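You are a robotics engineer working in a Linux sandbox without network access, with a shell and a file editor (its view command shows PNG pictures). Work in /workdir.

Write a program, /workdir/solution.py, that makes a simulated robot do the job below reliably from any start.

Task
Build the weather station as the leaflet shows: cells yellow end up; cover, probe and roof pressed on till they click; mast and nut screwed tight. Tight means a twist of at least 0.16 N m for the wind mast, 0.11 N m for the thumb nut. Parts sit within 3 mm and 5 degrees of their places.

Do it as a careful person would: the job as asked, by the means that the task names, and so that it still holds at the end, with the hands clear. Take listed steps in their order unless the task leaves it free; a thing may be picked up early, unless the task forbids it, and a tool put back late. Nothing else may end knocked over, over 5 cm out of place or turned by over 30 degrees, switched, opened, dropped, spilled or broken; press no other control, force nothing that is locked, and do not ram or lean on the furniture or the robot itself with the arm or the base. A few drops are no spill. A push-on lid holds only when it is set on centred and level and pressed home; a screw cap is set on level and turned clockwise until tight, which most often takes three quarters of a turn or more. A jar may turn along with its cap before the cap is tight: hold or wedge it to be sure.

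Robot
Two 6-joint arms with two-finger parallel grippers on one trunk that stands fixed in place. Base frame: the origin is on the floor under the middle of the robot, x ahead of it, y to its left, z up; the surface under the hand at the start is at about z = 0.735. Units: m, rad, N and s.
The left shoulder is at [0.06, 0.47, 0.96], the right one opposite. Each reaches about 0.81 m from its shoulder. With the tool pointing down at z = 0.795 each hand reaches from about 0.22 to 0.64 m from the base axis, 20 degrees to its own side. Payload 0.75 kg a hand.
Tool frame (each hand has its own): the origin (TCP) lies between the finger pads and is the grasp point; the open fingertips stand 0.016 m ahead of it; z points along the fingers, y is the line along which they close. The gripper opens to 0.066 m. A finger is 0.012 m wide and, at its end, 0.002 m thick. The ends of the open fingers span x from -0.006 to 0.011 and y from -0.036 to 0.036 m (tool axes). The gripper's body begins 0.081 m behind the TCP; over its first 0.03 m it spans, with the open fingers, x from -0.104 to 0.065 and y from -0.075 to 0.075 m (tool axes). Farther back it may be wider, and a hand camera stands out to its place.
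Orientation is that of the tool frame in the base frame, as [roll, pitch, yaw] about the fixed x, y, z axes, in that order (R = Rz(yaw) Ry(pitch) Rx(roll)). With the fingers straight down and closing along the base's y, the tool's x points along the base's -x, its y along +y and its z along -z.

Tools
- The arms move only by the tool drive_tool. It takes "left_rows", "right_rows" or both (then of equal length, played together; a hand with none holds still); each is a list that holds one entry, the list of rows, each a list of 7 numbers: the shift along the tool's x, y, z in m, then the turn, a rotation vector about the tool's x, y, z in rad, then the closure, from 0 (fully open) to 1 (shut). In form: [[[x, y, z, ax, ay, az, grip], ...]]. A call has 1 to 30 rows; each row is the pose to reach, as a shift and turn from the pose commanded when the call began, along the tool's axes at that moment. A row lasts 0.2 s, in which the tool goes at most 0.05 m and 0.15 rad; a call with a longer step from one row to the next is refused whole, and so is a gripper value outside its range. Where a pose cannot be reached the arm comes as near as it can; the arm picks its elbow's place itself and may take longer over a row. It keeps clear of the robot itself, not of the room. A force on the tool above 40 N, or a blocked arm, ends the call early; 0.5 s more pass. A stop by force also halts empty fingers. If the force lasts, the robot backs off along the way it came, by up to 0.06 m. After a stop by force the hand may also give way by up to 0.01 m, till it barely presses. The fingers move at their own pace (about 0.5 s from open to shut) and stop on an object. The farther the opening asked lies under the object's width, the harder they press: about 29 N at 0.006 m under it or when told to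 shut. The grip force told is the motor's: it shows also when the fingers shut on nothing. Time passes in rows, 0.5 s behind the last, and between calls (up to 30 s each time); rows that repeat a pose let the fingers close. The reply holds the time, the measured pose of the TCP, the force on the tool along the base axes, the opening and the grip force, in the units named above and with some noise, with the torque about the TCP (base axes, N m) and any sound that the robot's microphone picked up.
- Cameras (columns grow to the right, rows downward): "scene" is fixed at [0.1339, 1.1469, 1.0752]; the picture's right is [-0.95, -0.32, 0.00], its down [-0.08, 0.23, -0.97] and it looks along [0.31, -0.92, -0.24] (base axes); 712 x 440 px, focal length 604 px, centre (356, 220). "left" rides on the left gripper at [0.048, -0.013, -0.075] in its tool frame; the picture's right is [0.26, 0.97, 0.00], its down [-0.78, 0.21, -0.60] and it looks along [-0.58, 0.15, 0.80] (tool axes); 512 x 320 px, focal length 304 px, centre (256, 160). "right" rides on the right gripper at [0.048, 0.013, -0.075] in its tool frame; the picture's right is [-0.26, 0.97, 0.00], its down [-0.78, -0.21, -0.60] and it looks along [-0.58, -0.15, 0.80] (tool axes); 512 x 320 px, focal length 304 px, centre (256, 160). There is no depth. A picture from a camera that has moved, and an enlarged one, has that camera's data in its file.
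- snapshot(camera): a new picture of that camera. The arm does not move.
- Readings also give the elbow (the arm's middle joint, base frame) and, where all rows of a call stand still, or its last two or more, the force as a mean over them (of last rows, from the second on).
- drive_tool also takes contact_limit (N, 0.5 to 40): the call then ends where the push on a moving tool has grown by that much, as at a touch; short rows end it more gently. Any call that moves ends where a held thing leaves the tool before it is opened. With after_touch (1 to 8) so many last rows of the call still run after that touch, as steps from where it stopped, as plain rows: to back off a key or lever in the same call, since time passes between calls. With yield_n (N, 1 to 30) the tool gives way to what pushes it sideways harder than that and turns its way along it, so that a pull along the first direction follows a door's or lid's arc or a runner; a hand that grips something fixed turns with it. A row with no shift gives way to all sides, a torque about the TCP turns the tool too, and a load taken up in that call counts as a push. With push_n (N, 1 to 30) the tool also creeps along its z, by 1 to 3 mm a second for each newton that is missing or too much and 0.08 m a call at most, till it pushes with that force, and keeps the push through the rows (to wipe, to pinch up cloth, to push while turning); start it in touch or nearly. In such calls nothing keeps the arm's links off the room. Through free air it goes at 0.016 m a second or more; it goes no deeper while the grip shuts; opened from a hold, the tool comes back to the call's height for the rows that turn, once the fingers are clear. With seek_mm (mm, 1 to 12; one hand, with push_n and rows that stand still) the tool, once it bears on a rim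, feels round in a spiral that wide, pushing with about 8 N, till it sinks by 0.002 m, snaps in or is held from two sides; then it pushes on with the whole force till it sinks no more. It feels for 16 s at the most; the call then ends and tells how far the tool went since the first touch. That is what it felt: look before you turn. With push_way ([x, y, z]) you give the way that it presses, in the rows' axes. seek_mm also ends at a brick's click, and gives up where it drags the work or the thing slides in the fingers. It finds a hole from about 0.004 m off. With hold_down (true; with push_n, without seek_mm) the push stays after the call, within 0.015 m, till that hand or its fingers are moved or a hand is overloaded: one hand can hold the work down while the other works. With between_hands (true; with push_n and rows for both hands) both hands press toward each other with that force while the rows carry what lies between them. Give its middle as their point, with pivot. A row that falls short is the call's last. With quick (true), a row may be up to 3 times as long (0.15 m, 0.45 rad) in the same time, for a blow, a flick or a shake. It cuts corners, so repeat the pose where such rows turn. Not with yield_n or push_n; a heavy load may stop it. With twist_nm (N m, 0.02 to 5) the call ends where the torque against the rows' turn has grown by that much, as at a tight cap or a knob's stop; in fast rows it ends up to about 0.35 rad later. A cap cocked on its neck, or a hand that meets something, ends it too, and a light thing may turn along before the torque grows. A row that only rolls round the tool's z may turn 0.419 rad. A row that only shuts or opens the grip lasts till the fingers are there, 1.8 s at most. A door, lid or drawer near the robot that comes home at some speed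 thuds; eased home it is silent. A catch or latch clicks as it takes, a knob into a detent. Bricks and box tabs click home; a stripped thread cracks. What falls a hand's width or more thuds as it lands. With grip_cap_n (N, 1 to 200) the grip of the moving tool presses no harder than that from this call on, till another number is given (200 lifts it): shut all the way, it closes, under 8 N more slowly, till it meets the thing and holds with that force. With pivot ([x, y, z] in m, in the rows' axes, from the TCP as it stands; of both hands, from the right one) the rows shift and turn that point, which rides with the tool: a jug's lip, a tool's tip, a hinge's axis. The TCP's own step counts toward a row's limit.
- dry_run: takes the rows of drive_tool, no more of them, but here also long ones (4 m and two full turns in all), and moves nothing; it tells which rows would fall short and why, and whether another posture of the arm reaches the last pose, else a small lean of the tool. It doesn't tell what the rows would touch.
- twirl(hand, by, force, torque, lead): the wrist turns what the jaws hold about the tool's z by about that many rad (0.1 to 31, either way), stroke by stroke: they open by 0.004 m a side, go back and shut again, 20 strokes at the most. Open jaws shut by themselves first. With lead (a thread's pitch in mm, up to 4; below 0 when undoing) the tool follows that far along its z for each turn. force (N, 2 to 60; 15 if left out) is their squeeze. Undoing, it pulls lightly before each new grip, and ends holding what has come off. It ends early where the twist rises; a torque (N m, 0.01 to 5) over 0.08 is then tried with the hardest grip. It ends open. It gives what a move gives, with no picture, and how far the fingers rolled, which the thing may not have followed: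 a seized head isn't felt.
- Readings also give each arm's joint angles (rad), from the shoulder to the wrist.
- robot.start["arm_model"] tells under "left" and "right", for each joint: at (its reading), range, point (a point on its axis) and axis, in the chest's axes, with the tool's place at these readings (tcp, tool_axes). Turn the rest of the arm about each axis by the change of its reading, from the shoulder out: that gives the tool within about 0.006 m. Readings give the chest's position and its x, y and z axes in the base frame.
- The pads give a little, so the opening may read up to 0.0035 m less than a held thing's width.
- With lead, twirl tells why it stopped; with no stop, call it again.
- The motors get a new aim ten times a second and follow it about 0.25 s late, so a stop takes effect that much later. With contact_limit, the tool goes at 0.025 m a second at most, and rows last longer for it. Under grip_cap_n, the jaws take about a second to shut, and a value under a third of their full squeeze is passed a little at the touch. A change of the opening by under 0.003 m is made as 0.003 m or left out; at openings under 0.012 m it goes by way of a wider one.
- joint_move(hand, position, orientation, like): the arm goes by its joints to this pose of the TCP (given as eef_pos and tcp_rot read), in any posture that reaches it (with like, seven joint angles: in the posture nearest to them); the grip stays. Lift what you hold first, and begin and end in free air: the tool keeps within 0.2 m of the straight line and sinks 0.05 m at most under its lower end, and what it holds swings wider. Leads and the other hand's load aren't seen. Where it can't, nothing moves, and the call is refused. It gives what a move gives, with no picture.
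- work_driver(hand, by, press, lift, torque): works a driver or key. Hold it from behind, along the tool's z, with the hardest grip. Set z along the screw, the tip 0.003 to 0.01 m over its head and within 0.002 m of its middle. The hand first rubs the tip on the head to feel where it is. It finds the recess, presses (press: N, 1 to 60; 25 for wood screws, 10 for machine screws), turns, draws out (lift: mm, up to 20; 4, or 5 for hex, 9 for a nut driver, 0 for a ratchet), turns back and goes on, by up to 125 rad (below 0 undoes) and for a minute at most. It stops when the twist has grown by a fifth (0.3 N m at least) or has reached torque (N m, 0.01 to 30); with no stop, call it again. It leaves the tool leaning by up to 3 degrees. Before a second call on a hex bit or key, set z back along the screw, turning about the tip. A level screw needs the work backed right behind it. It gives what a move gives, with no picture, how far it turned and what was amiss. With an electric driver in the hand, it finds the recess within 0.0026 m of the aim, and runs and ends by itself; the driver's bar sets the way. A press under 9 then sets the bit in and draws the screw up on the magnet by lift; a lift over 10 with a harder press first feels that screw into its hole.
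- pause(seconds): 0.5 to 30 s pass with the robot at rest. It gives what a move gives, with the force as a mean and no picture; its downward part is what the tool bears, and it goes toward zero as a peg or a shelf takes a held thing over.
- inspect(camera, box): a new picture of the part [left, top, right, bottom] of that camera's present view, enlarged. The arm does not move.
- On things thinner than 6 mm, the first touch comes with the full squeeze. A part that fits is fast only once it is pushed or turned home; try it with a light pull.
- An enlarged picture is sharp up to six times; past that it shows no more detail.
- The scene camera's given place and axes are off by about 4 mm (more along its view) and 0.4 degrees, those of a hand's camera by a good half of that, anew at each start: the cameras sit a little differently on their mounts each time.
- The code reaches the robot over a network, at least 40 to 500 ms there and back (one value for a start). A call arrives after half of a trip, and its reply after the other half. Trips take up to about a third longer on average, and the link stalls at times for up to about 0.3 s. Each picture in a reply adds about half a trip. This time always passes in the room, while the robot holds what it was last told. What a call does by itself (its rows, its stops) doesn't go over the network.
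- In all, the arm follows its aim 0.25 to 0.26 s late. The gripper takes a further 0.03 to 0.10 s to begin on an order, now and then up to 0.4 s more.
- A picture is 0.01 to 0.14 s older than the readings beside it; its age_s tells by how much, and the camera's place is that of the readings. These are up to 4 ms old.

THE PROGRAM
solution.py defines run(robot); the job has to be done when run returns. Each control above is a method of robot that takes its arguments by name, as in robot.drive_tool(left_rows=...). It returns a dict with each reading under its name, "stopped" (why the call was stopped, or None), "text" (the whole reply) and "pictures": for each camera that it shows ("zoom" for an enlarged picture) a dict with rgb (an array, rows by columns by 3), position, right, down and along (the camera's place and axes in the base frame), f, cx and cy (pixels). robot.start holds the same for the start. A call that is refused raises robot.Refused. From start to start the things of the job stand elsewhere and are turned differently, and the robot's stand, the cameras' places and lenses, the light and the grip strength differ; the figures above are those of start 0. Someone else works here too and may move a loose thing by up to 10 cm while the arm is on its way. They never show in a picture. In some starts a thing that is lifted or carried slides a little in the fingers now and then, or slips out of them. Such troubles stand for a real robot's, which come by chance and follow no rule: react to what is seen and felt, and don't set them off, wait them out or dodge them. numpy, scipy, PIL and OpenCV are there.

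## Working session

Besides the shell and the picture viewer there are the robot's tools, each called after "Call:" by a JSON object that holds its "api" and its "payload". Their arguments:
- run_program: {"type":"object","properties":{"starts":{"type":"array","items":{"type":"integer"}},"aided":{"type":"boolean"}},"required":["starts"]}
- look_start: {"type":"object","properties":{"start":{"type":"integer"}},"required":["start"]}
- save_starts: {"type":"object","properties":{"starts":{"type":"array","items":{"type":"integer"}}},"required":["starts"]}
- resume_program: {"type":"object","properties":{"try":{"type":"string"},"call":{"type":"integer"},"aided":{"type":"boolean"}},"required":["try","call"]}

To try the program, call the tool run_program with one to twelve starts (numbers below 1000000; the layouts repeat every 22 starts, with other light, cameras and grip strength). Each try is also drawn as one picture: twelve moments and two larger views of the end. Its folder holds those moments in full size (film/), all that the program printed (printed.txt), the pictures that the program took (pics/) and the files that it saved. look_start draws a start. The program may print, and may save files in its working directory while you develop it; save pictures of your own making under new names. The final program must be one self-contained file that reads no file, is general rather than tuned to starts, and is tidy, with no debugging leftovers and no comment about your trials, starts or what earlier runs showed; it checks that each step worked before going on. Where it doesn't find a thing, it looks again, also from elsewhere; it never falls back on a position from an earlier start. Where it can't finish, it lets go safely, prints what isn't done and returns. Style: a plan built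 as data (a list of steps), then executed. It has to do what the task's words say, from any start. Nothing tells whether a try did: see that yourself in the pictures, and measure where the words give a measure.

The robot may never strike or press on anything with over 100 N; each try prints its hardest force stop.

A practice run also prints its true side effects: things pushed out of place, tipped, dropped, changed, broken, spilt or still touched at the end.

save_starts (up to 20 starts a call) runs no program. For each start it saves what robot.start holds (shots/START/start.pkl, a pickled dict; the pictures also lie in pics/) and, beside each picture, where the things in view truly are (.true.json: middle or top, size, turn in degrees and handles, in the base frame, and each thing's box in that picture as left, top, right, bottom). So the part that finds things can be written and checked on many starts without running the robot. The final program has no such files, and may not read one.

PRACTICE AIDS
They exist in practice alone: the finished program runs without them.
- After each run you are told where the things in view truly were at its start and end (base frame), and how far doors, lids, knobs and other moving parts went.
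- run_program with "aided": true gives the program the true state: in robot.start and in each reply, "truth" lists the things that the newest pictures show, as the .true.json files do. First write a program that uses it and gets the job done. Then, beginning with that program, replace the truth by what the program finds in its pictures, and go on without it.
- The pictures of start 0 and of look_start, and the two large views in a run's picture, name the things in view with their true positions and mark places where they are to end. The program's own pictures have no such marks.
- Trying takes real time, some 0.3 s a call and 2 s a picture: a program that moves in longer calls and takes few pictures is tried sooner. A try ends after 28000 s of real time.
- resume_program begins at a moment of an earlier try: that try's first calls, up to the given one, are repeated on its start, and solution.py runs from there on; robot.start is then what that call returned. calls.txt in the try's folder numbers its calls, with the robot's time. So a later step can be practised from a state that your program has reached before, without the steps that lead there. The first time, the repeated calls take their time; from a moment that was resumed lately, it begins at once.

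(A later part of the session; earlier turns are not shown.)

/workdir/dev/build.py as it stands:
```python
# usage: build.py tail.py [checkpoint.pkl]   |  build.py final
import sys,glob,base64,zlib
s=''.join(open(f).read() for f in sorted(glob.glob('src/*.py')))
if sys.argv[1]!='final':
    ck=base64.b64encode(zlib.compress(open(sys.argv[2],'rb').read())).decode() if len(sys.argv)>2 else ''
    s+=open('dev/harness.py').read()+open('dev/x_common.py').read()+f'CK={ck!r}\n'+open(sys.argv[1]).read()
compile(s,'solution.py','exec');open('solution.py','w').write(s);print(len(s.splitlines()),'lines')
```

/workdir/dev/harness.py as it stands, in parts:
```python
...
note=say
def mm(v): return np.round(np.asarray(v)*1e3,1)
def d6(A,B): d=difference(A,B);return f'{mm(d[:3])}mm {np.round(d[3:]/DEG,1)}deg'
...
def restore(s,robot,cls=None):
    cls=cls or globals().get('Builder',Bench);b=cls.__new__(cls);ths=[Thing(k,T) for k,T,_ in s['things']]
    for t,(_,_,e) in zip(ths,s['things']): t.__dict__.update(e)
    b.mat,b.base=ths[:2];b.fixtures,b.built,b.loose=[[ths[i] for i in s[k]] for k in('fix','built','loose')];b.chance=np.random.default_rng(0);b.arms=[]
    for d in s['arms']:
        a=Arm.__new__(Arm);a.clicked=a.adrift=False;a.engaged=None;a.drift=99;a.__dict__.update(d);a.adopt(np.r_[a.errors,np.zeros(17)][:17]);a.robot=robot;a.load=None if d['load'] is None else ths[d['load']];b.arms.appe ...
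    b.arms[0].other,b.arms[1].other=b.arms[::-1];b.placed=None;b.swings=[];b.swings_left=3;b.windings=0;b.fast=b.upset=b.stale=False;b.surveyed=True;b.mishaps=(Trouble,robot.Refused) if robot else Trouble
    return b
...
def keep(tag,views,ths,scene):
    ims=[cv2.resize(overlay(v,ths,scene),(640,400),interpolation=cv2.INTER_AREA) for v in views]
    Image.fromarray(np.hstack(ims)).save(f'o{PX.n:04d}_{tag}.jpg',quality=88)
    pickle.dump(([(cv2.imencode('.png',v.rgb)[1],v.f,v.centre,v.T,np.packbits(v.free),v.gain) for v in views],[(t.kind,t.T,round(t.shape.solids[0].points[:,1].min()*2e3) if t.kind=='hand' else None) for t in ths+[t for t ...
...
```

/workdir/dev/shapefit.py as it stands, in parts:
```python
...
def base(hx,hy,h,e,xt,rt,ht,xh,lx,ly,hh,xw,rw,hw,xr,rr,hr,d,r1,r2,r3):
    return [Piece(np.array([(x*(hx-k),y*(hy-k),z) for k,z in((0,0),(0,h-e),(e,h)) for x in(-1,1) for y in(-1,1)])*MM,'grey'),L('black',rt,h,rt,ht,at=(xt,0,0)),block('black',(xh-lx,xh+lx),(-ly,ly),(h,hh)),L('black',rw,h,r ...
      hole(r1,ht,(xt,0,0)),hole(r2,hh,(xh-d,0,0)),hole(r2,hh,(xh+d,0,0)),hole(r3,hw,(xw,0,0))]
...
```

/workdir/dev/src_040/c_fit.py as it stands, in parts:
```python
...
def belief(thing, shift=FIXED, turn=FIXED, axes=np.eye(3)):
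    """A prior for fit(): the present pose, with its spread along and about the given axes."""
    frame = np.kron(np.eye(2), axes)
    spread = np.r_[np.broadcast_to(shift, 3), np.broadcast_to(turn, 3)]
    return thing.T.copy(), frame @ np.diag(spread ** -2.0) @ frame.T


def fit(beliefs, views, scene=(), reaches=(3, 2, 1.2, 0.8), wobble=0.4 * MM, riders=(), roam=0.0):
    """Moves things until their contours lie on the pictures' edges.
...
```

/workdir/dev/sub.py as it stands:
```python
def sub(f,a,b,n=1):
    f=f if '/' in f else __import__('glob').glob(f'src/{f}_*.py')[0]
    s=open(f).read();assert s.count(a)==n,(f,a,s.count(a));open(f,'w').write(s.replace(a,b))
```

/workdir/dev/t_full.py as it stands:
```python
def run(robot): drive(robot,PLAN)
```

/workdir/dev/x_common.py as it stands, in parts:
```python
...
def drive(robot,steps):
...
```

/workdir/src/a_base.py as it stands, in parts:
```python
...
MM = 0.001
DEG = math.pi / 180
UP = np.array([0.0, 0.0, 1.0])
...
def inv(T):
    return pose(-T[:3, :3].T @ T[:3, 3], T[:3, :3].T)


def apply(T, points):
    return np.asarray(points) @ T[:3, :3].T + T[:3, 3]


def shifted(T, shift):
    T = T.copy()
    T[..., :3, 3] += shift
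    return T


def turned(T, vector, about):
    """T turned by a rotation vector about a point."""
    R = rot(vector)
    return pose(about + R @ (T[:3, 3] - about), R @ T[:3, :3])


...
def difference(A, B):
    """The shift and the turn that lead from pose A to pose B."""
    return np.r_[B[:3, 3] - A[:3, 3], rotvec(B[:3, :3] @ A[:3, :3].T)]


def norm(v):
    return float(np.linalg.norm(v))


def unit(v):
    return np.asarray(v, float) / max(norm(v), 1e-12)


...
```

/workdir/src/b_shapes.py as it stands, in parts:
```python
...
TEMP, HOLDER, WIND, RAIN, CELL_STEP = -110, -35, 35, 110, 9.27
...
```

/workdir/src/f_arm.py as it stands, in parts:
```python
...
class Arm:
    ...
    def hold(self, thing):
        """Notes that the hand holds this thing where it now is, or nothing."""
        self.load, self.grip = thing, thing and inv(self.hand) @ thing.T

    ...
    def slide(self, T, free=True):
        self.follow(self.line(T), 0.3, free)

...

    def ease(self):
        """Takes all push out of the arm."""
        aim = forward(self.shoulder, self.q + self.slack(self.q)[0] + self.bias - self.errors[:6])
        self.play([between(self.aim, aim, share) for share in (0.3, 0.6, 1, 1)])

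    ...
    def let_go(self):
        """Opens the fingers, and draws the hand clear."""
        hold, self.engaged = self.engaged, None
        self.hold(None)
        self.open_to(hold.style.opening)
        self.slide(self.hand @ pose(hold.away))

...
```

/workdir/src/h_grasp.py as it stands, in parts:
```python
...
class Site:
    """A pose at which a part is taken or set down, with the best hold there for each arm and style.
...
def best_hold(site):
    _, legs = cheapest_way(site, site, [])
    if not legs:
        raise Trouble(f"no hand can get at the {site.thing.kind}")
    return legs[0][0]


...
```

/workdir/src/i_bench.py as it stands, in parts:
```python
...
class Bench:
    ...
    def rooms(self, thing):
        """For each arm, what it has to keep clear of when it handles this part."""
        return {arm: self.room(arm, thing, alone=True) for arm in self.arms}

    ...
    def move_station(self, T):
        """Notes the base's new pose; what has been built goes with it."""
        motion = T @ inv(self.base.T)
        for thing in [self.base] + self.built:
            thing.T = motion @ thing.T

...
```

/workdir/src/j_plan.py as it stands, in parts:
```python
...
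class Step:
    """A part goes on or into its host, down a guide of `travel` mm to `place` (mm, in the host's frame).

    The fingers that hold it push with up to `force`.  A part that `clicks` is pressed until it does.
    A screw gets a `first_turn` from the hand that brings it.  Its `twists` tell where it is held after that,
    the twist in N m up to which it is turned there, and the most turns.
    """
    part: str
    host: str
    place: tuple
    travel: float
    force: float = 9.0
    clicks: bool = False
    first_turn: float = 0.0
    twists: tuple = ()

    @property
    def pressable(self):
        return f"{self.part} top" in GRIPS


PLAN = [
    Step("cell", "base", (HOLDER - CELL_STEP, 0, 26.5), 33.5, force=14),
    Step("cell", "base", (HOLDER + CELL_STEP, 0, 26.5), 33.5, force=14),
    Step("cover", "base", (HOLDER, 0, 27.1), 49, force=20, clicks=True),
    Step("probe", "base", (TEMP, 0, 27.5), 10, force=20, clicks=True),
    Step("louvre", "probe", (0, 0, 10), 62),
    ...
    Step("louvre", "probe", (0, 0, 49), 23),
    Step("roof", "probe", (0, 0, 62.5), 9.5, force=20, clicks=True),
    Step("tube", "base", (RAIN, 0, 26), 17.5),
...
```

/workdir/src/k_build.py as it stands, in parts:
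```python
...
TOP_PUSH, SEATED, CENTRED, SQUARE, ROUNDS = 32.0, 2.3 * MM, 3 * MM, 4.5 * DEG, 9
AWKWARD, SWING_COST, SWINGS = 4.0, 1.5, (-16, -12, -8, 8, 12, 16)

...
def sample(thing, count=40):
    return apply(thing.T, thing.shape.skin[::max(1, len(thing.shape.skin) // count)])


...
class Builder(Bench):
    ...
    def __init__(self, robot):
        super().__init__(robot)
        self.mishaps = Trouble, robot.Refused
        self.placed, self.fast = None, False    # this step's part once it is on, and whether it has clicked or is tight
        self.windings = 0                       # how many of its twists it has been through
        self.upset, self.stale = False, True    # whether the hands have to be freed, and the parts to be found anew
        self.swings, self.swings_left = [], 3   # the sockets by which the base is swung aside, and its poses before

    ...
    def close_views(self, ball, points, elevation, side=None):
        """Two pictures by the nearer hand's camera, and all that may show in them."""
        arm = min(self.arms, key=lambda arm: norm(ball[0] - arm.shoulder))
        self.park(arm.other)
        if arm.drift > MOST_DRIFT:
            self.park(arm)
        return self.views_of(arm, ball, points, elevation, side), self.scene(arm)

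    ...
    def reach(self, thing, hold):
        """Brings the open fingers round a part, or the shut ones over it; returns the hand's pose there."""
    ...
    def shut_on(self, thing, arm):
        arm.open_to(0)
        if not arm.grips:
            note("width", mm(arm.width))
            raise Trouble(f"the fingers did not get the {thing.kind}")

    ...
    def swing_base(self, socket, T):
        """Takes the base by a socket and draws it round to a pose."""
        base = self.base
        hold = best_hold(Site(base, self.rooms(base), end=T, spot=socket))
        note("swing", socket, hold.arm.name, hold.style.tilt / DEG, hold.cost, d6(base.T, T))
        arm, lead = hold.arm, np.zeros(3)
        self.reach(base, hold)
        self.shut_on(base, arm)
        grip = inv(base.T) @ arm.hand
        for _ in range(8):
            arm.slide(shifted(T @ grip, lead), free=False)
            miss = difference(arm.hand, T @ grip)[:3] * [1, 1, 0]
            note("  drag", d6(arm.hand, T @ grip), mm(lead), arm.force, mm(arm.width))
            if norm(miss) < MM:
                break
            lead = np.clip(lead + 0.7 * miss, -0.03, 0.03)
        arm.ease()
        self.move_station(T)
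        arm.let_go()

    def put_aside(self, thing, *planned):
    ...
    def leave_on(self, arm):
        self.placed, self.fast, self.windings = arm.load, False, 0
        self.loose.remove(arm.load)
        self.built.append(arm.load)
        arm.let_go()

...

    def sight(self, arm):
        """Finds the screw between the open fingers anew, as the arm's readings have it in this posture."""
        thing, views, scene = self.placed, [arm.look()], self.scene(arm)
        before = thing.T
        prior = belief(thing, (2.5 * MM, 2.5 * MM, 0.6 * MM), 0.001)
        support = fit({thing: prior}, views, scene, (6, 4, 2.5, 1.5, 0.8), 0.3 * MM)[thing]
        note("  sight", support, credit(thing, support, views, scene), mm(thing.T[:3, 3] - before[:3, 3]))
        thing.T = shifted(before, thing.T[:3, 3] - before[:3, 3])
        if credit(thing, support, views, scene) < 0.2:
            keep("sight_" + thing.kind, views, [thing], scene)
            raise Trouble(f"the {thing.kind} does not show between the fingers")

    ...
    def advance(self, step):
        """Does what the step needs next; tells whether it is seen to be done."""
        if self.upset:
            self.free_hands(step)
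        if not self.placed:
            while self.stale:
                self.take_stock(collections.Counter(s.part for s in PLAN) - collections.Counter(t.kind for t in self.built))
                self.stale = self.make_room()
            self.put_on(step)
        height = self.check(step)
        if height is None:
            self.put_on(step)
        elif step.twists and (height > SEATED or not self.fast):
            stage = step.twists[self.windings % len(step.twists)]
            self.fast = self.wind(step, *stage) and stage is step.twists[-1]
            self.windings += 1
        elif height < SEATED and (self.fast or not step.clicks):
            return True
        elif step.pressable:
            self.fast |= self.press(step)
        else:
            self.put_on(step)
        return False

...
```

```bash
cd /workdir && cp -r src dev/src_041 && cat > /tmp/ed.py <<'EOF'
exec(open('dev/sub.py').read())
sub('f','''    def ease(self):''','''    def drag(self, T, tolerance):
        """Draws what the fingers grip along against its friction, until the hand is at a pose or past it."""
        way, lead = difference(self.hand, T)[:3], np.zeros(3)
        for _ in range(20):
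            self.slide(shifted(T, lead), free=False)
            miss = difference(self.hand, T)[:3] * [1, 1, 0]
            note("  drag", d6(self.hand, T), mm(lead), self.force, mm(self.width))
            if norm(miss) < tolerance or miss @ way < 0:
                break
            lead = np.clip(lead + 0.7 * miss + MM * unit(miss), -0.03, 0.03)
        self.ease()

    def ease(self):''')
sub('k','''        arm, lead = hold.arm, np.zeros(3)
        self.reach(base, hold)
        self.shut_on(base, arm)
        grip = inv(base.T) @ arm.hand
        for _ in range(8):
            arm.slide(shifted(T @ grip, lead), free=False)
            miss = difference(arm.hand, T @ grip)[:3] * [1, 1, 0]
            note("  drag", d6(arm.hand, T @ grip), mm(lead), arm.force, mm(arm.width))
            if norm(miss) < MM:
                break
            lead = np.clip(lead + 0.7 * miss, -0.03, 0.03)
        arm.ease()
        self.move_station(T)
        arm.let_go()
''','''        self.reach(base, hold)
        self.shut_on(base, hold.arm)
        hold.arm.drag(T @ inv(base.T) @ hold.arm.hand, 4 * MM)
        self.move_station(T)
        hold.arm.let_go()
''')
sub('k','''    def sight(self, arm):''','''    def true_up(self):
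        """Draws the probe upright by the topmost part, as a click may leave it leaning; tells whether it was upright."""
        thing, foot = self.placed, apply(self.base.T, PROBE_FOOT)
        views, scene = self.close_views((foot + 25 * MM * UP, 65 * MM), sample(thing), 24 * DEG)
        fit({self.base: belief(self.base)}, views, scene, (3, 2, 1.2), 2.5 * MM, roam=7 * MM)
        beliefs = {self.base: belief(self.base), thing: belief(thing, (2 * MM, 2 * MM, MM), 0.04)}
        support = fit(beliefs, views, scene, (4, 2.5, 1.5, 0.8, 0.5), MM)
        astray = (apply(thing.T, [0, 0, foot[2] + PROBE_REACH - thing.T[2, 3]]) - foot) * [1, 1, 0]
        note("plumb", thing.kind, support[thing], support[self.base], mm(astray), thing.T[:2, 2] / DEG)
        keep("plumb_" + thing.kind, views, [thing, self.base], scene)
        if norm(astray) < PLUMB * (1 + self.passes / 4):
            return True
        hold, self.passes = best_hold(Site(thing, self.rooms(thing))), self.passes + 1
        arm, hand = hold.arm, self.reach(thing, hold)
        self.shut_on(thing, arm)
        across = arm.hand[:3, 1]
        note("  squeezed", d6(hand, arm.hand))
        arm.drag(shifted(arm.hand, across * (across @ (hand - arm.hand)[:3, 3]) - astray), 0.7 * MM)
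        thing.T = turned(thing.T, np.cross(astray, UP) / PROBE_REACH, foot)
        arm.let_go()
        return False

    def sight(self, arm):''')
sub('k','''        elif height < SEATED and (self.fast or not step.clicks):
            return True''','''        elif height < SEATED and (self.fast or not step.clicks):
            return not step.may_lean or self.true_up()''')
sub('k','''        self.windings = 0                       # how many of its twists it has been through''','''        self.passes = 0                         # how often it has been twisted or drawn upright''')
sub('k','self.placed, self.fast, self.windings =','self.placed, self.fast, self.passes =')
sub('k','self.windings % len','self.passes % len')
sub('k','self.windings += 1','self.passes += 1')
sub('k','''AWKWARD, SWING_COST''','''PROBE_FOOT, PROBE_REACH, PLUMB = np.array([TEMP, 0, 32.5]) * MM, 60 * MM, 1.5 * MM
AWKWARD, SWING_COST''')
sub('j','''    clicks: bool = False
''','''    clicks: bool = False
    may_lean: bool = False
''')
sub('j','''(TEMP, 0, 27.5), 10, force=20, clicks=True)''','''(TEMP, 0, 27.5), 10, force=20, clicks=True, may_lean=True)''')
sub('j','''9.5, force=20, clicks=True)''','''9.5, force=20, clicks=True, may_lean=True)''')
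sub('j','''A part that `clicks` is pressed until it does.
''','''A part that `clicks` is pressed until it does,
    and drawn upright if it `may_lean` after that.
''')
sub('dev/harness.py','b.windings=0','b.passes=0')
EOF
python3 /tmp/ed.py && cat > dev/t_parts.py <<'EOF'
def run(robot): drive(robot,[PLAN[3],PLAN[8]])
EOF
python3 dev/build.py dev/t_parts.py && python3 dev/lint.py; grep -n "LEAN\|check" runs/041_start*/log.txt | head -40
```

```text
2569 lines
unused ['MOTION', 'WANT', 'WAYS', '_', 'run', 'sys']
unused methods []
unknown attrs []
runs/041_start27/log.txt:4:== checkpoint 87 stock real=165 cpu=31 sim=130
runs/041_start27/log.txt:51:check probe 0.91 [-0.3  0.1  0.6] 1.15
runs/041_start27/log.txt:52:== checkpoint 161 probe real=426 cpu=41 sim=351
runs/041_start27/log.txt:53:LEAN [-1.15  0.13]
runs/041_start27/log.txt:64:check probe 0.86 [-0.8 -0.3  1.1] 4.83
runs/041_start27/log.txt:65:LEAN [ 3.2  -3.61]
runs/041_start27/log.txt:75:check probe 0.81 [-0.3 -0.   1.1] 2.97
runs/041_start27/log.txt:76:LEAN [-2.09  2.11]
runs/041_start28/log.txt:4:== checkpoint 87 stock real=171 cpu=30 sim=131
runs/041_start28/log.txt:38:check probe 0.92 [-0.1 -0.1  0.6] 0.32
runs/041_start28/log.txt:39:== checkpoint 141 probe real=397 cpu=37 sim=305
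runs/041_start28/log.txt:40:LEAN [-0.32  0.05]
runs/041_start28/log.txt:85:check louvre 0.81 [-0.  -0.1 -0.4] 0.39
runs/041_start28/log.txt:86:LEAN [-0.  0.]
runs/041_start28/log.txt:120:check roof 0.86 [ 0.1 -0.8  0.5] 0.79
runs/041_start28/log.txt:121:LEAN [-0.77  0.15]
runs/041_start29/log.txt:4:== checkpoint 87 stock real=167 cpu=30 sim=134
runs/041_start29/log.txt:32:check probe 0.91 [ 0.  -0.3  1.7] 0.26
runs/041_start29/log.txt:33:== checkpoint 135 probe real=380 cpu=36 sim=289
runs/041_start29/log.txt:34:LEAN [-0.24  0.1 ]
runs/041_start29/log.txt:43:check probe 0.86 [-0.3 -0.7  2. ] 5.86
runs/041_start29/log.txt:44:LEAN [ 5.02 -3.  ]
runs/041_start29/log.txt:52:check probe 0.93 [-0.1 -0.4  1.7] 1.24
runs/041_start29/log.txt:53:LEAN [1.16 0.44]
runs/041_start30/log.txt:4:== checkpoint 87 stock real=190 cpu=31 sim=152
runs/041_start30/log.txt:21:== checkpoint 196 stock real=447 cpu=53 sim=404
runs/041_start30/log.txt:54:== checkpoint 327 stock real=744 cpu=74 sim=706
runs/041_start30/log.txt:86:check probe 0.80 [0.2 0.2 1.3] 4.32
runs/041_start30/log.txt:87:== checkpoint 378 probe real=997 cpu=79 sim=861
runs/041_start30/log.txt:88:LEAN [-2.84  3.25]
runs/041_start30/log.txt:129:check louvre 0.45 [-1.4 -0.6  0.1] 0.06
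runs/041_start30/log.txt:130:LEAN [-0. -0.]
runs/041_start30/log.txt:165:check roof 0.83 [ 1.1 -0.3  0.9] 4.72
runs/041_start30/log.txt:166:LEAN [-3.96  2.55]
runs/041_start32/log.txt:4:== checkpoint 87 stock real=174 cpu=29 sim=132
runs/041_start32/log.txt:48:check probe 0.92 [-0.4  0.1  1. ] 2.67
runs/041_start32/log.txt:49:== checkpoint 162 probe real=443 cpu=47 sim=353
runs/041_start32/log.txt:50:LEAN [-2.66  0.2 ]
runs/041_start32/log.txt:109:check louvre 0.89 [1.4 0.1 0.3] 0.60
runs/041_start32/log.txt:110:LEAN [-0.  0.]
```

Call:
{"api": "run_program", "payload": {"starts": [34,35,36,37,38,39,40,41]}}

```text
start 34: the program ran to its end; ended at 518 s after 196 calls; force stops 0; side effects: none; picture: runs/042_start34/film.png
truly, at the start (base frame, m): penlight cell middle [0.506, 0.321, 0.769], turned -69.0 degrees; penlight cell middle [0.635, 0.478, 0.769], turned -152.0 degrees; shield louvre middle [0.408, 0.141, 0.75], turned -139.0 degrees; shield louvre middle [0.409, 0.41, 0.75], turned 91.0 degrees; shield louvre middle [0.385, 0.029, 0.749], turned 107.0 degrees; shield louvre middle [0.563, 0.346, 0.75], turned 100.0 degrees; rain tube middle [0.396, -0.13, 0.779], turned 155.0 degrees; rain funnel middle [0.58, -0.231, 0.76], turned -85.0 degrees; cup rotor middle [0.625, -0.36, 0.759], turned -104.0 degrees; spacer ring middle [0.523, -0.275, 0.748], turned 39.0 degrees; wind vane middle [0.645, -0.126, 0.764], turned -90.0 degrees; cell cover middle [0.639, 0.204, 0.758], turned 49.0 degrees; temperature probe middle [0.63, 0.265, 0.786], turned -90.0 degrees; shield roof middle [0.472, 0.519, 0.744], turned 8.0 degrees; wind mast middle [0.54, -0.175, 0.834], turned -90.0 degrees; thumb nut middle [0.453, -0.041, 0.752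], turned -130.0 degrees
truly, at the end (base frame, m): penlight cell middle [0.506, 0.321, 0.769], turned -69.0 degrees; penlight cell middle [0.635, 0.478, 0.769], turned -152.0 degrees; shield louvre middle [0.408, 0.141, 0.75], turned -139.0 degrees; shield louvre middle [0.409, 0.41, 0.75], turned 91.0 degrees; shield louvre middle [0.385, 0.029, 0.749], turned 107.0 degrees; shield louvre middle [0.563, 0.346, 0.75], turned 100.0 degrees; rain tube middle [0.396, -0.13, 0.779], turned 155.0 degrees; rain funnel middle [0.58, -0.231, 0.76], turned -85.0 degrees; cup rotor middle [0.625, -0.36, 0.759], turned -104.0 degrees; spacer ring middle [0.523, -0.275, 0.748], turned 39.0 degrees; wind vane middle [0.645, -0.126, 0.764], turned -90.0 degrees; cell cover middle [0.639, 0.204, 0.758], turned 49.0 degrees; temperature probe middle [0.54, 0.16, 0.808], turned -124.0 degrees; shield roof middle [0.54, 0.16, 0.844], turned 88.0 degrees; wind mast middle [0.54, -0.175, 0.834], turned -90.0 degrees; thumb nut middle [0.453, -0.041, 0.752], turned -130.0 degrees
ALL DONE

start 35: the program ran to its end; ended at 622 s after 297 calls; force stops 0; side effects: none; picture: runs/042_start35/film.png
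truly, at the start (base frame, m): penlight cell middle [0.662, 0.328, 0.769], turned 26.0 degrees; penlight cell middle [0.588, 0.547, 0.76], turned 76.0 degrees; shield louvre middle [0.641, 0.186, 0.75], turned 29.0 degrees; shield louvre middle [0.295, 0.473, 0.741], turned 114.0 degrees; shield louvre middle [0.388, 0.064, 0.75], turned 2.0 degrees; shield louvre middle [0.448, 0.232, 0.75], turned -32.0 degrees; rain tube middle [0.432, -0.068, 0.779], turned -113.0 degrees; rain funnel middle [0.357, -0.178, 0.753], turned 15.0 degrees; cup rotor middle [0.579, -0.346, 0.756], turned -107.0 degrees; spacer ring middle [0.59, -0.148, 0.748], turned 177.0 degrees; wind vane middle [0.645, -0.076, 0.764], turned -90.0 degrees; cell cover middle [0.54, 0.345, 0.758], turned -62.0 degrees; temperature probe middle [0.63, 0.315, 0.786], turned -90.0 degrees; shield roof middle [0.44, 0.57, 0.744], turned 78.0 degrees; wind mast middle [0.54, -0.125, 0.834], turned -90.0 degrees; thumb nut middle [0.508, -0.228, 0.752], turned 67.0 degrees
truly, at the end (base frame, m): penlight cell middle [0.662, 0.328, 0.769], turned 26.0 degrees; penlight cell middle [0.588, 0.547, 0.76], turned 76.0 degrees; shield louvre middle [0.641, 0.186, 0.75], turned 29.0 degrees; shield louvre middle [0.295, 0.473, 0.741], turned 114.0 degrees; shield louvre middle [0.387, 0.064, 0.75], turned 2.0 degrees; shield louvre middle [0.448, 0.232, 0.75], turned -32.0 degrees; rain tube middle [0.432, -0.068, 0.779], turned -113.0 degrees; rain funnel middle [0.357, -0.178, 0.753], turned 15.0 degrees; cup rotor middle [0.579, -0.346, 0.756], turned -108.0 degrees; spacer ring middle [0.59, -0.148, 0.748], turned 177.0 degrees; wind vane middle [0.645, -0.076, 0.764], turned -90.0 degrees; cell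 cover middle [0.54, 0.345, 0.758], turned -62.0 degrees; temperature probe middle [0.54, 0.21, 0.808], turned -105.0 degrees; shield roof middle [0.539, 0.21, 0.844], turned 164.0 degrees; wind mast middle [0.54, -0.125, 0.834], turned -90.0 degrees; thumb nut middle [0.508, -0.228, 0.752], turned 67.0 degrees
roof: the roof is not where it was
ALL DONE

start 36: the program ran to its end; ended at 503 s after 217 calls; force stops 0; side effects: none; picture: runs/042_start36/film.png
truly, at the start (base frame, m): penlight cell middle [0.357, 0.191, 0.742], turned 90.0 degrees; penlight cell middle [0.569, 0.26, 0.769], turned -165.0 degrees; shield louvre middle [0.404, -0.103, 0.75], turned -93.0 degrees; shield louvre middle [0.323, 0.267, 0.741], turned -68.0 degrees; shield louvre middle [0.584, 0.324, 0.75], turned 129.0 degrees; shield louvre middle [0.578, 0.417, 0.741], turned -179.0 degrees; rain tube middle [0.428, -0.229, 0.779], turned 134.0 degrees; rain funnel middle [0.429, -0.296, 0.76], turned 10.0 degrees; cup rotor middle [0.618, -0.442, 0.759], turned 45.0 degrees; spacer ring middle [0.483, -0.393, 0.748], turned -156.0 degrees; wind vane middle [0.645, -0.226, 0.764], turned -90.0 degrees; cell cover middle [0.701, 0.26, 0.756], turned 96.0 degrees; temperature probe middle [0.63, 0.165, 0.786], turned -90.0 degrees; shield roof middle [0.453, 0.194, 0.753], turned 156.0 degrees; wind mast middle [0.54, -0.275, 0.834], turned -90.0 degrees; thumb nut middle [0.455, -0.472, 0.752], turned 157.0 degrees
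truly, at the end (base frame, m): penlight cell middle [0.357, 0.191, 0.742], turned 90.0 degrees; penlight cell middle [0.569, 0.26, 0.769], turned -165.0 degrees; shield louvre middle [0.404, -0.103, 0.75], turned -93.0 degrees; shield louvre middle [0.323, 0.267, 0.741], turned -68.0 degrees; shield louvre middle [0.584, 0.324, 0.75], turned 129.0 degrees; shield louvre middle [0.578, 0.417, 0.741], turned -179.0 degrees; rain tube middle [0.428, -0.229, 0.779], turned 134.0 degrees; rain funnel middle [0.429, -0.296, 0.76], turned 10.0 degrees; cup rotor middle [0.618, -0.442, 0.759], turned 45.0 degrees; spacer ring middle [0.483, -0.393, 0.748], turned -156.0 degrees; wind vane middle [0.645, -0.226, 0.764], turned -90.0 degrees; cell cover middle [0.701, 0.26, 0.756], turned 96.0 degrees; temperature probe middle [0.54, 0.061, 0.808], turned -82.0 degrees; shield roof middle [0.539, 0.061, 0.844], turned -121.0 degrees; wind mast middle [0.54, -0.275, 0.834], turned -90.0 degrees; thumb nut middle [0.455, -0.472, 0.752], turned 157.0 degrees
ALL DONE

start 37: the program ran to its end; ended at 461 s after 202 calls; force stops 0; side effects: none; picture: runs/042_start37/film.png
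truly, at the start (base frame, m): penlight cell middle [0.522, 0.187, 0.769], turned 76.0 degrees; shield louvre middle [0.605, 0.403, 0.75], turned 90.0 degrees; shield louvre middle [0.474, 0.33, 0.75], turned 106.0 degrees; shield louvre middle [0.467, 0.111, 0.75], turned -36.0 degrees; shield louvre middle [0.745, 0.476, 0.749], turned 135.0 degrees; rain tube middle [0.62, -0.263, 0.779], turned 65.0 degrees; rain funnel middle [0.475, -0.234, 0.76], turned -71.0 degrees; cup rotor middle [0.726, -0.348, 0.759], turned -85.0 degrees; spacer ring middle [0.476, -0.333, 0.748], turned 152.0 degrees; wind vane middle [0.453, -0.062, 0.764], turned -12.0 degrees; cell cover middle [0.562, 0.282, 0.758], turned 151.0 degrees; temperature probe middle [0.68, 0.265, 0.786], turned -90.0 degrees; shield roof middle [0.535, 0.477, 0.753], turned -168.0 degrees; wind mast middle [0.59, -0.175, 0.834], turned -90.0 degrees; thumb nut middle [0.597, -0.419, 0.743], turned 135.0 degrees; weather station base middle [0.59, 0.05, 0.774], turned -90.0 degrees
truly, at the end (base frame, m): penlight cell middle [0.522, 0.187, 0.769], turned 76.0 degrees; penlight cell middle [0.6, 0.498, 0.76], turned 84.0 degrees; shield louvre middle [0.605, 0.403, 0.75], turned 90.0 degrees; shield louvre middle [0.474, 0.33, 0.75], turned 106.0 degrees; shield louvre middle [0.467, 0.111, 0.75], turned -36.0 degrees; shield louvre middle [0.745, 0.477, 0.749], turned 135.0 degrees; rain tube middle [0.62, -0.263, 0.779], turned 65.0 degrees; rain funnel middle [0.475, -0.234, 0.76], turned -71.0 degrees; cup rotor middle [0.726, -0.348, 0.759], turned -85.0 degrees; spacer ring middle [0.476, -0.333, 0.748], turned 152.0 degrees; wind vane middle [0.453, -0.062, 0.764], turned -12.0 degrees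; cell cover middle [0.562, 0.282, 0.758], turned 151.0 degrees; temperature probe middle [0.59, 0.16, 0.808], turned -128.0 degrees; shield roof middle [0.59, 0.16, 0.844], turned 112.0 degrees; wind mast middle [0.59, -0.175, 0.834], turned -90.0 degrees; thumb nut middle [0.597, -0.419, 0.743], turned 135.0 degrees
ALL DONE

start 38: the program ran to its end; ended at 552 s after 223 calls; force stops 0; side effects: none; picture: runs/042_start38/film.png
truly, at the start (base frame, m): penlight cell middle [0.529, 0.261, 0.769], turned 137.0 degrees; penlight cell middle [0.538, 0.357, 0.769], turned 121.0 degrees; shield louvre middle [0.626, 0.334, 0.75], turned -175.0 degrees; shield louvre middle [0.478, 0.336, 0.75], turned -82.0 degrees; shield louvre middle [0.498, -0.007, 0.75], turned 18.0 degrees; shield louvre middle [0.629, 0.235, 0.75], turned -175.0 degrees; rain tube middle [0.461, 0.096, 0.779], turned 95.0 degrees; rain funnel middle [0.456, -0.115, 0.76], turned -63.0 degrees; cup rotor middle [0.745, -0.42, 0.759], turned -56.0 degrees; spacer ring middle [0.507, -0.334, 0.748], turned 69.0 degrees; wind vane middle [0.695, -0.176, 0.764], turned -90.0 degrees; cell cover middle [0.738, 0.453, 0.754], turned 72.0 degrees; temperature probe middle [0.68, 0.215, 0.786], turned -90.0 degrees; shield roof middle [0.627, 0.455, 0.749], turned 12.0 degrees; wind mast middle [0.59, -0.225, 0.834], turned -90.0 degrees; thumb nut middle [0.465, -0.407, 0.752], turned 135.0 degrees
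truly, at the end (base frame, m): penlight cell middle [0.538, 0.357, 0.769], turned 121.0 degrees; shield louvre middle [0.626, 0.334, 0.75], turned -175.0 degrees; shield louvre middle [0.478, 0.336, 0.75], turned -82.0 degrees; shield louvre middle [0.498, -0.007, 0.75], turned 18.0 degrees; shield louvre middle [0.629, 0.235, 0.75], turned -175.0 degrees; rain tube middle [0.461, 0.096, 0.779], turned 95.0 degrees; rain funnel middle [0.456, -0.115, 0.76], turned -63.0 degrees; cup rotor middle [0.745, -0.42, 0.759], turned -56.0 degrees; spacer ring middle [0.507, -0.334, 0.748], turned 69.0 degrees; wind vane middle [0.695, -0.176, 0.764], turned -90.0 degrees; cell cover middle [0.738, 0.454, 0.754], turned 72.0 degrees; temperature probe middle [0.59, 0.109, 0.808], turned -88.0 degrees; shield roof middle [0.591, 0.108, 0.844], turned -101.0 degrees; wind mast middle [0.59, -0.225, 0.834], turned -90.0 degrees; thumb nut middle [0.465, -0.407, 0.752], turned 135.0 degrees
ALL DONE

start 39: the program ran to its end; ended at 657 s after 247 calls; force stops 0; side effects: none; picture: runs/042_start39/film.png
truly, at the start (base frame, m): penlight cell middle [0.475, 0.082, 0.769], turned -12.0 degrees; penlight cell middle [0.418, 0.329, 0.769], turned -119.0 degrees; shield louvre middle [0.511, 0.482, 0.75], turned -66.0 degrees; shield louvre middle [0.403, 0.405, 0.75], turned 124.0 degrees; shield louvre middle [0.559, 0.387, 0.75], turned 104.0 degrees; shield louvre middle [0.392, 0.165, 0.75], turned -113.0 degrees; rain tube middle [0.396, -0.085, 0.779], turned -164.0 degrees; rain funnel middle [0.553, -0.407, 0.751], turned 82.0 degrees; cup rotor middle [0.678, -0.367, 0.759], turned -49.0 degrees; spacer ring middle [0.602, -0.215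, 0.748], turned -94.0 degrees; wind vane middle [0.645, -0.126, 0.764], turned -90.0 degrees; cell cover middle [0.439, 0.236, 0.758], turned -153.0 degrees; temperature probe middle [0.63, 0.265, 0.786], turned -90.0 degrees; shield roof middle [0.638, 0.568, 0.744], turned -178.0 degrees; wind mast middle [0.54, -0.175, 0.834], turned -90.0 degrees; thumb nut middle [0.459, -0.298, 0.752], turned -121.0 degrees
truly, at the end (base frame, m): penlight cell middle [0.475, 0.082, 0.769], turned -12.0 degrees; penlight cell middle [0.418, 0.329, 0.769], turned -119.0 degrees; shield louvre middle [0.511, 0.483, 0.75], turned -66.0 degrees; shield louvre middle [0.403, 0.405, 0.75], turned 124.0 degrees; shield louvre middle [0.559, 0.387, 0.75], turned 104.0 degrees; shield louvre middle [0.392, 0.165, 0.75], turned -113.0 degrees; rain tube middle [0.396, -0.085, 0.779], turned -164.0 degrees; rain funnel middle [0.553, -0.407, 0.751], turned 82.0 degrees; cup rotor middle [0.678, -0.367, 0.759], turned -49.0 degrees; spacer ring middle [0.602, -0.215, 0.748], turned -94.0 degrees; wind vane middle [0.645, -0.126, 0.764], turned -90.0 degrees; cell cover middle [0.439, 0.236, 0.758], turned -153.0 degrees; temperature probe middle [0.54, 0.16, 0.808], turned -135.0 degrees; shield roof middle [0.54, 0.16, 0.845], turned 90.0 degrees; wind mast middle [0.54, -0.175, 0.834], turned -90.0 degrees; thumb nut middle [0.459, -0.298, 0.752], turned -121.0 degrees
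ALL DONE

start 40: the program ran to its end; ended at 569 s after 227 calls; force stops 0; side effects: none; picture: runs/042_start40/film.png
truly, at the start (base frame, m): penlight cell middle [0.392, 0.2, 0.769], turned -52.0 degrees; penlight cell middle [0.657, 0.507, 0.742], turned -180.0 degrees; shield louvre middle [0.493, 0.354, 0.75], turned 2.0 degrees; shield louvre middle [0.284, 0.359, 0.741], turned 32.0 degrees; shield louvre middle [0.435, 0.116, 0.75], turned 173.0 degrees; shield louvre middle [0.579, 0.348, 0.75], turned -101.0 degrees; rain tube middle [0.354, -0.019, 0.752], turned 85.0 degrees; rain funnel middle [0.445, -0.25, 0.76], turned -90.0 degrees; cup rotor middle [0.67, -0.326, 0.759], turned -122.0 degrees; spacer ring middle [0.59, -0.21, 0.748], turned 18.0 degrees; wind vane middle [0.645, -0.126, 0.764], turned -90.0 degrees; cell cover middle [0.555, 0.274, 0.758], turned -88.0 degrees; temperature probe middle [0.63, 0.265, 0.786], turned -90.0 degrees; shield roof middle [0.487, 0.484, 0.753], turned 30.0 degrees; wind mast middle [0.54, -0.175, 0.834], turned -90.0 degrees; thumb nut middle [0.517, -0.415, 0.743], turned 9.0 degrees
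truly, at the end (base frame, m): penlight cell middle [0.392, 0.2, 0.769], turned -52.0 degrees; penlight cell middle [0.657, 0.507, 0.742], turned -180.0 degrees; shield louvre middle [0.493, 0.354, 0.75], turned 2.0 degrees; shield louvre middle [0.284, 0.359, 0.741], turned 32.0 degrees; shield louvre middle [0.435, 0.116, 0.75], turned 173.0 degrees; shield louvre middle [0.579, 0.348, 0.75], turned -101.0 degrees; rain tube middle [0.354, -0.019, 0.752], turned 86.0 degrees; rain funnel middle [0.445, -0.25, 0.76], turned -90.0 degrees; cup rotor middle [0.67, -0.326, 0.759], turned -122.0 degrees; wind vane middle [0.645, -0.126, 0.764], turned -90.0 degrees; cell cover middle [0.555, 0.274, 0.758], turned -88.0 degrees; temperature probe middle [0.54, 0.16, 0.808], turned -124.0 degrees; shield roof middle [0.541, 0.16, 0.844], turned -129.0 degrees; wind mast middle [0.54, -0.175, 0.834], turned -90.0 degrees; thumb nut middle [0.517, -0.415, 0.743], turned 9.0 degrees
ALL DONE

start 41: the program ran to its end; ended at 517 s after 224 calls; force stops 0; side effects: none; picture: runs/042_start41/film.png
truly, at the start (base frame, m): penlight cell middle [0.392, 0.277, 0.769], turned -47.0 degrees; penlight cell middle [0.666, 0.429, 0.769], turned -165.0 degrees; shield louvre middle [0.395, 0.11, 0.75], turned 84.0 degrees; shield louvre middle [0.447, 0.414, 0.75], turned -95.0 degrees; shield louvre middle [0.684, 0.371, 0.75], turned -115.0 degrees; shield louvre middle [0.383, 0.204, 0.749], turned 145.0 degrees; rain tube middle [0.509, -0.27, 0.779], turned -5.0 degrees; rain funnel middle [0.403, -0.08, 0.76], turned 10.0 degrees; cup rotor middle [0.697, -0.339, 0.759], turned -23.0 degrees; spacer ring middle [0.491, -0.139, 0.748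], turned 139.0 degrees; wind vane middle [0.645, -0.126, 0.764], turned -90.0 degrees; cell cover middle [0.468, 0.205, 0.758], turned 94.0 degrees; temperature probe middle [0.63, 0.265, 0.786], turned -90.0 degrees; shield roof middle [0.53, 0.519, 0.744], turned -114.0 degrees; wind mast middle [0.54, -0.175, 0.834], turned -90.0 degrees; thumb nut middle [0.42, -0.374, 0.752], turned -2.0 degrees
truly, at the end (base frame, m): penlight cell middle [0.392, 0.277, 0.769], turned -47.0 degrees; penlight cell middle [0.666, 0.429, 0.769], turned -165.0 degrees; shield louvre middle [0.395, 0.11, 0.75], turned 84.0 degrees; shield louvre middle [0.447, 0.414, 0.75], turned -95.0 degrees; shield louvre middle [0.684, 0.371, 0.75], turned -115.0 degrees; shield louvre middle [0.383, 0.204, 0.749], turned 145.0 degrees; rain tube middle [0.509, -0.27, 0.779], turned -5.0 degrees; rain funnel middle [0.403, -0.08, 0.76], turned 10.0 degrees; cup rotor middle [0.697, -0.339, 0.759], turned -23.0 degrees; spacer ring middle [0.491, -0.139, 0.748], turned 139.0 degrees; wind vane middle [0.645, -0.126, 0.764], turned -90.0 degrees; cell cover middle [0.468, 0.205, 0.758], turned 94.0 degrees; temperature probe middle [0.54, 0.16, 0.808], turned -137.0 degrees; shield roof middle [0.54, 0.16, 0.844], turned -40.0 degrees; wind mast middle [0.54, -0.175, 0.834], turned -90.0 degrees; thumb nut middle [0.42, -0.374, 0.752], turned -2.0 degrees
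ALL DONE
```

```bash
cd /workdir; for s in 34 35 36 37 38 39 40 41; do echo "== $s"; grep -E "^check|plumb|drag|squeezed|TROUBLE|^stock|shut in|aside" runs/042_start$s/log.txt | cut -c1-170; done
```

```text
== 34
stock 16 {} [('cell', np.float64(0.49)), ('cell', np.float64(0.47)), ('vane', np.float64(0.36))]
check probe 0.82 [-0.2 -0.4  1.4] 1.07
plumb probe (0.8761061946902655, 99) (0.6742857142857143, 118) [-0.3 -1.1  0. ] [-0.06 -1.28]
check roof 0.89 [-0.7 -0.2  0.4] 0.17
plumb roof (0.924812030075188, 123) (0.7022900763358778, 92) [-0.3 -0.2  0. ] [-0.28  0.18]
== 35
stock 16 {} [('cell', np.float64(0.44))]
check probe 0.87 [-0.  -0.1  0.9] 0.49
plumb probe (0.9821428571428571, 110) (0.7272727272727273, 112) [-0.4  0.3  0. ] [-0.2   0.36]
TROUBLE roof the roof is not where it was
stock 15 {} [('cell', np.float64(0.43)), ('vane', np.float64(0.33))]
check roof 0.78 [ 0.1 -0.2  0.7] 0.51
plumb roof (0.9871794871794872, 154) (0.6975308641975309, 113) [-0.7  0.3  0. ] [-0.66  0.28]
== 36
stock 16 {} [('cell', np.float64(0.46)), ('cell', np.float64(0.32))]
check probe 0.84 [-0.1 -0.   0.6] 1.99
plumb probe (0.8392857142857143, 94) (0.7176470588235294, 122) [-1.5  2.   0. ] [-0.97  1.78]
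  squeezed [ 1.2  0.5 -0.9]mm [ 0.1 -0.  -0.1]deg
  drag [-0.5  0.1  0.2]mm [-0.2 -0.  -0.1]deg [0. 0. 0.] [-4.8  4.8  4.2] 12.50
check probe 0.87 [-0.2 -0.2  0.7] 1.14
plumb probe (0.8495575221238938, 96) (0.7974683544303798, 126) [ 1.  -0.1  0. ] [ 1.1  -0.31]
check roof 0.95 [-0.6 -1.1 -0.1] 1.76
plumb roof (0.9681528662420382, 152) (0.6134969325153374, 100) [-0.8  1.2  0. ] [-1.26  1.41]
== 37
stock 16 {} [('cell', np.float64(0.49)), ('cell', np.float64(0.38))]
check probe 0.84 [-0.1 -0.3  0.8] 1.06
plumb probe (0.9487179487179487, 111) (0.7848837209302325, 135) [-0.1  1.3  0. ] [-0.01  1.07]
check roof 0.77 [ 0.5 -0.1  0.6] 0.42
plumb roof (1.0, 152) (0.8653846153846154, 135) [-0.2  0.2  0. ] [-0.    0.44]
== 38
stock 16 {} [('cell', np.float64(0.48)), ('rotor', np.float64(0.4))]
check probe 0.76 [-0.3 -0.1  0.7] 0.06
plumb probe (0.8879310344827587, 103) (0.8012820512820513, 125) [-0.4 -0.   0. ] [-0.51 -0.25]
check roof 0.79 [-0.6 -0.7  1. ] 2.15
plumb roof (0.8701298701298701, 134) (0.746268656716418, 100) [-1.4  1.1  0. ] [-1.62  1.16]
  squeezed [-0.9 -0.8 -0.1]mm [-0.2 -0.1 -0.1]deg
  drag [ 1.8  0.  -0. ]mm [ 0. -0.  0.]deg [0. 0. 0.] [-15.2  10.4   3.2] 50.80
  drag [-0.3  1.7  0. ]mm [ 0.1  0.1 -0. ]deg [2.3 0.  0. ] [-17.2  12.    2.3] 50.80
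check roof 0.74 [0.2 0.4 1.1] 2.54
plumb roof (0.9433962264150944, 150) (0.5766871165644172, 94) [ 0.5 -1.8  0. ] [ 1.07 -1.49]
== 39
stock 16 {} [('cell', np.float64(0.48)), ('cell', np.float64(0.48))]
check probe 0.92 [-0.2 -0.2  0.7] 1.14
plumb probe (0.9823008849557522, 111) (0.803921568627451, 123) [0.1 1.5 0. ] [0.2  1.13]
  squeezed [-0.8  0.9 -1.4]mm [0.1 0.2 0. ]deg
  drag [-0.7 -1.3  0.2]mm [-0.1 -0.3 -0.1]deg [0. 0. 0.] [-7.2  5.7  3.4] 12.60
  drag [-0.6 -1.2  0.3]mm [-0.1 -0.3 -0.2]deg [-1.  -1.8  0. ] [ 5.9 -3.5 -6.8] 12.60
  drag [-0.6 -1.2  0.3]mm [-0.1 -0.3 -0.4]deg [-1.8 -3.6  0. ] [ 7.9 -3.8 -7.1] 12.60
  drag [-0.6 -1.1  0.4]mm [-0.2 -0.3 -0.5]deg [-2.7 -5.3  0. ] [-1.8  3.3 -6.8] 12.60
  drag [-0.6 -1.   0.4]mm [-0.3 -0.2 -0.6]deg [-3.5 -7.   0. ] [-0.9  2.4 -6.6] 12.60
  drag [-0.5 -1.   0.4]mm [-0.3 -0.2 -0.7]deg [-4.4 -8.6  0. ] [ 8.9 -3.8 -5.5] 12.60
  drag [-0.5 -0.6 -0.6]mm [-0.4 -0.2 -0.9]deg [ -5.1 -10.3   0. ] [-7.1  7.4 -7.9] 12.60
  drag [-0.  -0.2  0.3]mm [-0.5 -0.1 -0.9]deg [ -6.1 -11.5   0. ] [16.2 -7.8 -2.4] 12.60
check probe 0.93 [-0.3 -0.2  0.7] 0.63
plumb probe (0.8938053097345132, 101) (0.8304093567251462, 142) [0.7 0.2 0. ] [ 0.72 -0.09]
check roof 0.96 [-1.6 -1.6 -0.3] 2.31
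plumb roof (0.9873417721518988, 156) (0.74375, 119) [-1.6  2.2  0. ] [-1.36  1.94]
  squeezed [0.3 0.1 0.5]mm [-0.1 -0.  -0. ]deg
  drag [-0.3 -0.7  0. ]mm [-0.1 -0.3 -0.1]deg [0. 0. 0.] [-15.7  11.    0.8] 50.40
  drag [-0.3 -0.4  0.2]mm [-0.  -0.2 -0.2]deg [-0.5 -1.4  0. ] [15.6 -9.3 -1.7] 50.40
check roof 0.93 [ 0.1 -0.3  0.5] 0.24
plumb roof (1.0, 157) (0.7718120805369127, 115) [0.3 0.1 0. ] [0.1  0.35]
== 40
stock 16 {} [('cell', np.float64(0.41)), ('cell', np.float64(0.36))]
check probe 0.91 [-0.1  0.1  0.9] 1.32
plumb probe (0.9553571428571429, 107) (0.6936416184971098, 120) [-1.   1.4  0. ] [-0.63  1.09]
  squeezed [-0.1 -0.5  0.4]mm [-0.1  0.1 -0. ]deg
  drag [ 1.  -1.   0.1]mm [0. 0. 0.]deg [0. 0. 0.] [-13.5   8.2   4.6] 12.40
  drag [-0.9  0.3  0.1]mm [0.1 0.1 0. ]deg [ 1.4 -1.4  0. ] [-18.1  12.4   2.7] 12.40
check probe 0.88 [-0.2 -0.1  0.9] 1.25
plumb probe (0.9727272727272728, 107) (0.7697368421052632, 117) [ 1.3 -0.1  0. ] [ 1.33 -0.13]
check roof 0.82 [ 0.2 -0.8  0.3] 0.26
plumb roof (0.9745222929936306, 153) (0.7, 105) [ 0.1 -0.5  0. ] [ 0.07 -0.37]
== 41
stock 16 {} [('cell', np.float64(0.42))]
check probe 0.88 [0.2 0.2 0.9] 2.29
plumb probe (0.9130434782608695, 105) (0.6170212765957447, 116) [-0.6  2.5  0. ] [-0.72  2.09]
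  squeezed [-0.4 -0.5 -0.5]mm [0.2 0.1 0.2]deg
  drag [-0.3 -0.6 -0. ]mm [ 0.1 -0.3 -0. ]deg [0. 0. 0.] [-9.3  6.2  3.5] 12.50
  drag [-0.  -0.5 -0.1]mm [-0.  -0.  -0.2]deg [-0.7 -1.3  0. ] [16.6 -9.8 -1.5] 12.50
check probe 0.81 [-0.1  0.1  0.8] 0.96
plumb probe (0.9646017699115044, 109) (0.7583892617449665, 113) [1.2 0.3 0. ] [0.92 0.28]
check roof 0.79 [ 0.2 -0.6  0.3] 0.19
plumb roof (0.9551282051282052, 149) (0.7050359712230215, 98) [-0.2  0.   0. ] [0.32 0.13]
```

```bash
cd /workdir && python3 dev/build.py dev/t_full.py && cp -r src dev/src_043
```

```text
2569 lines
```

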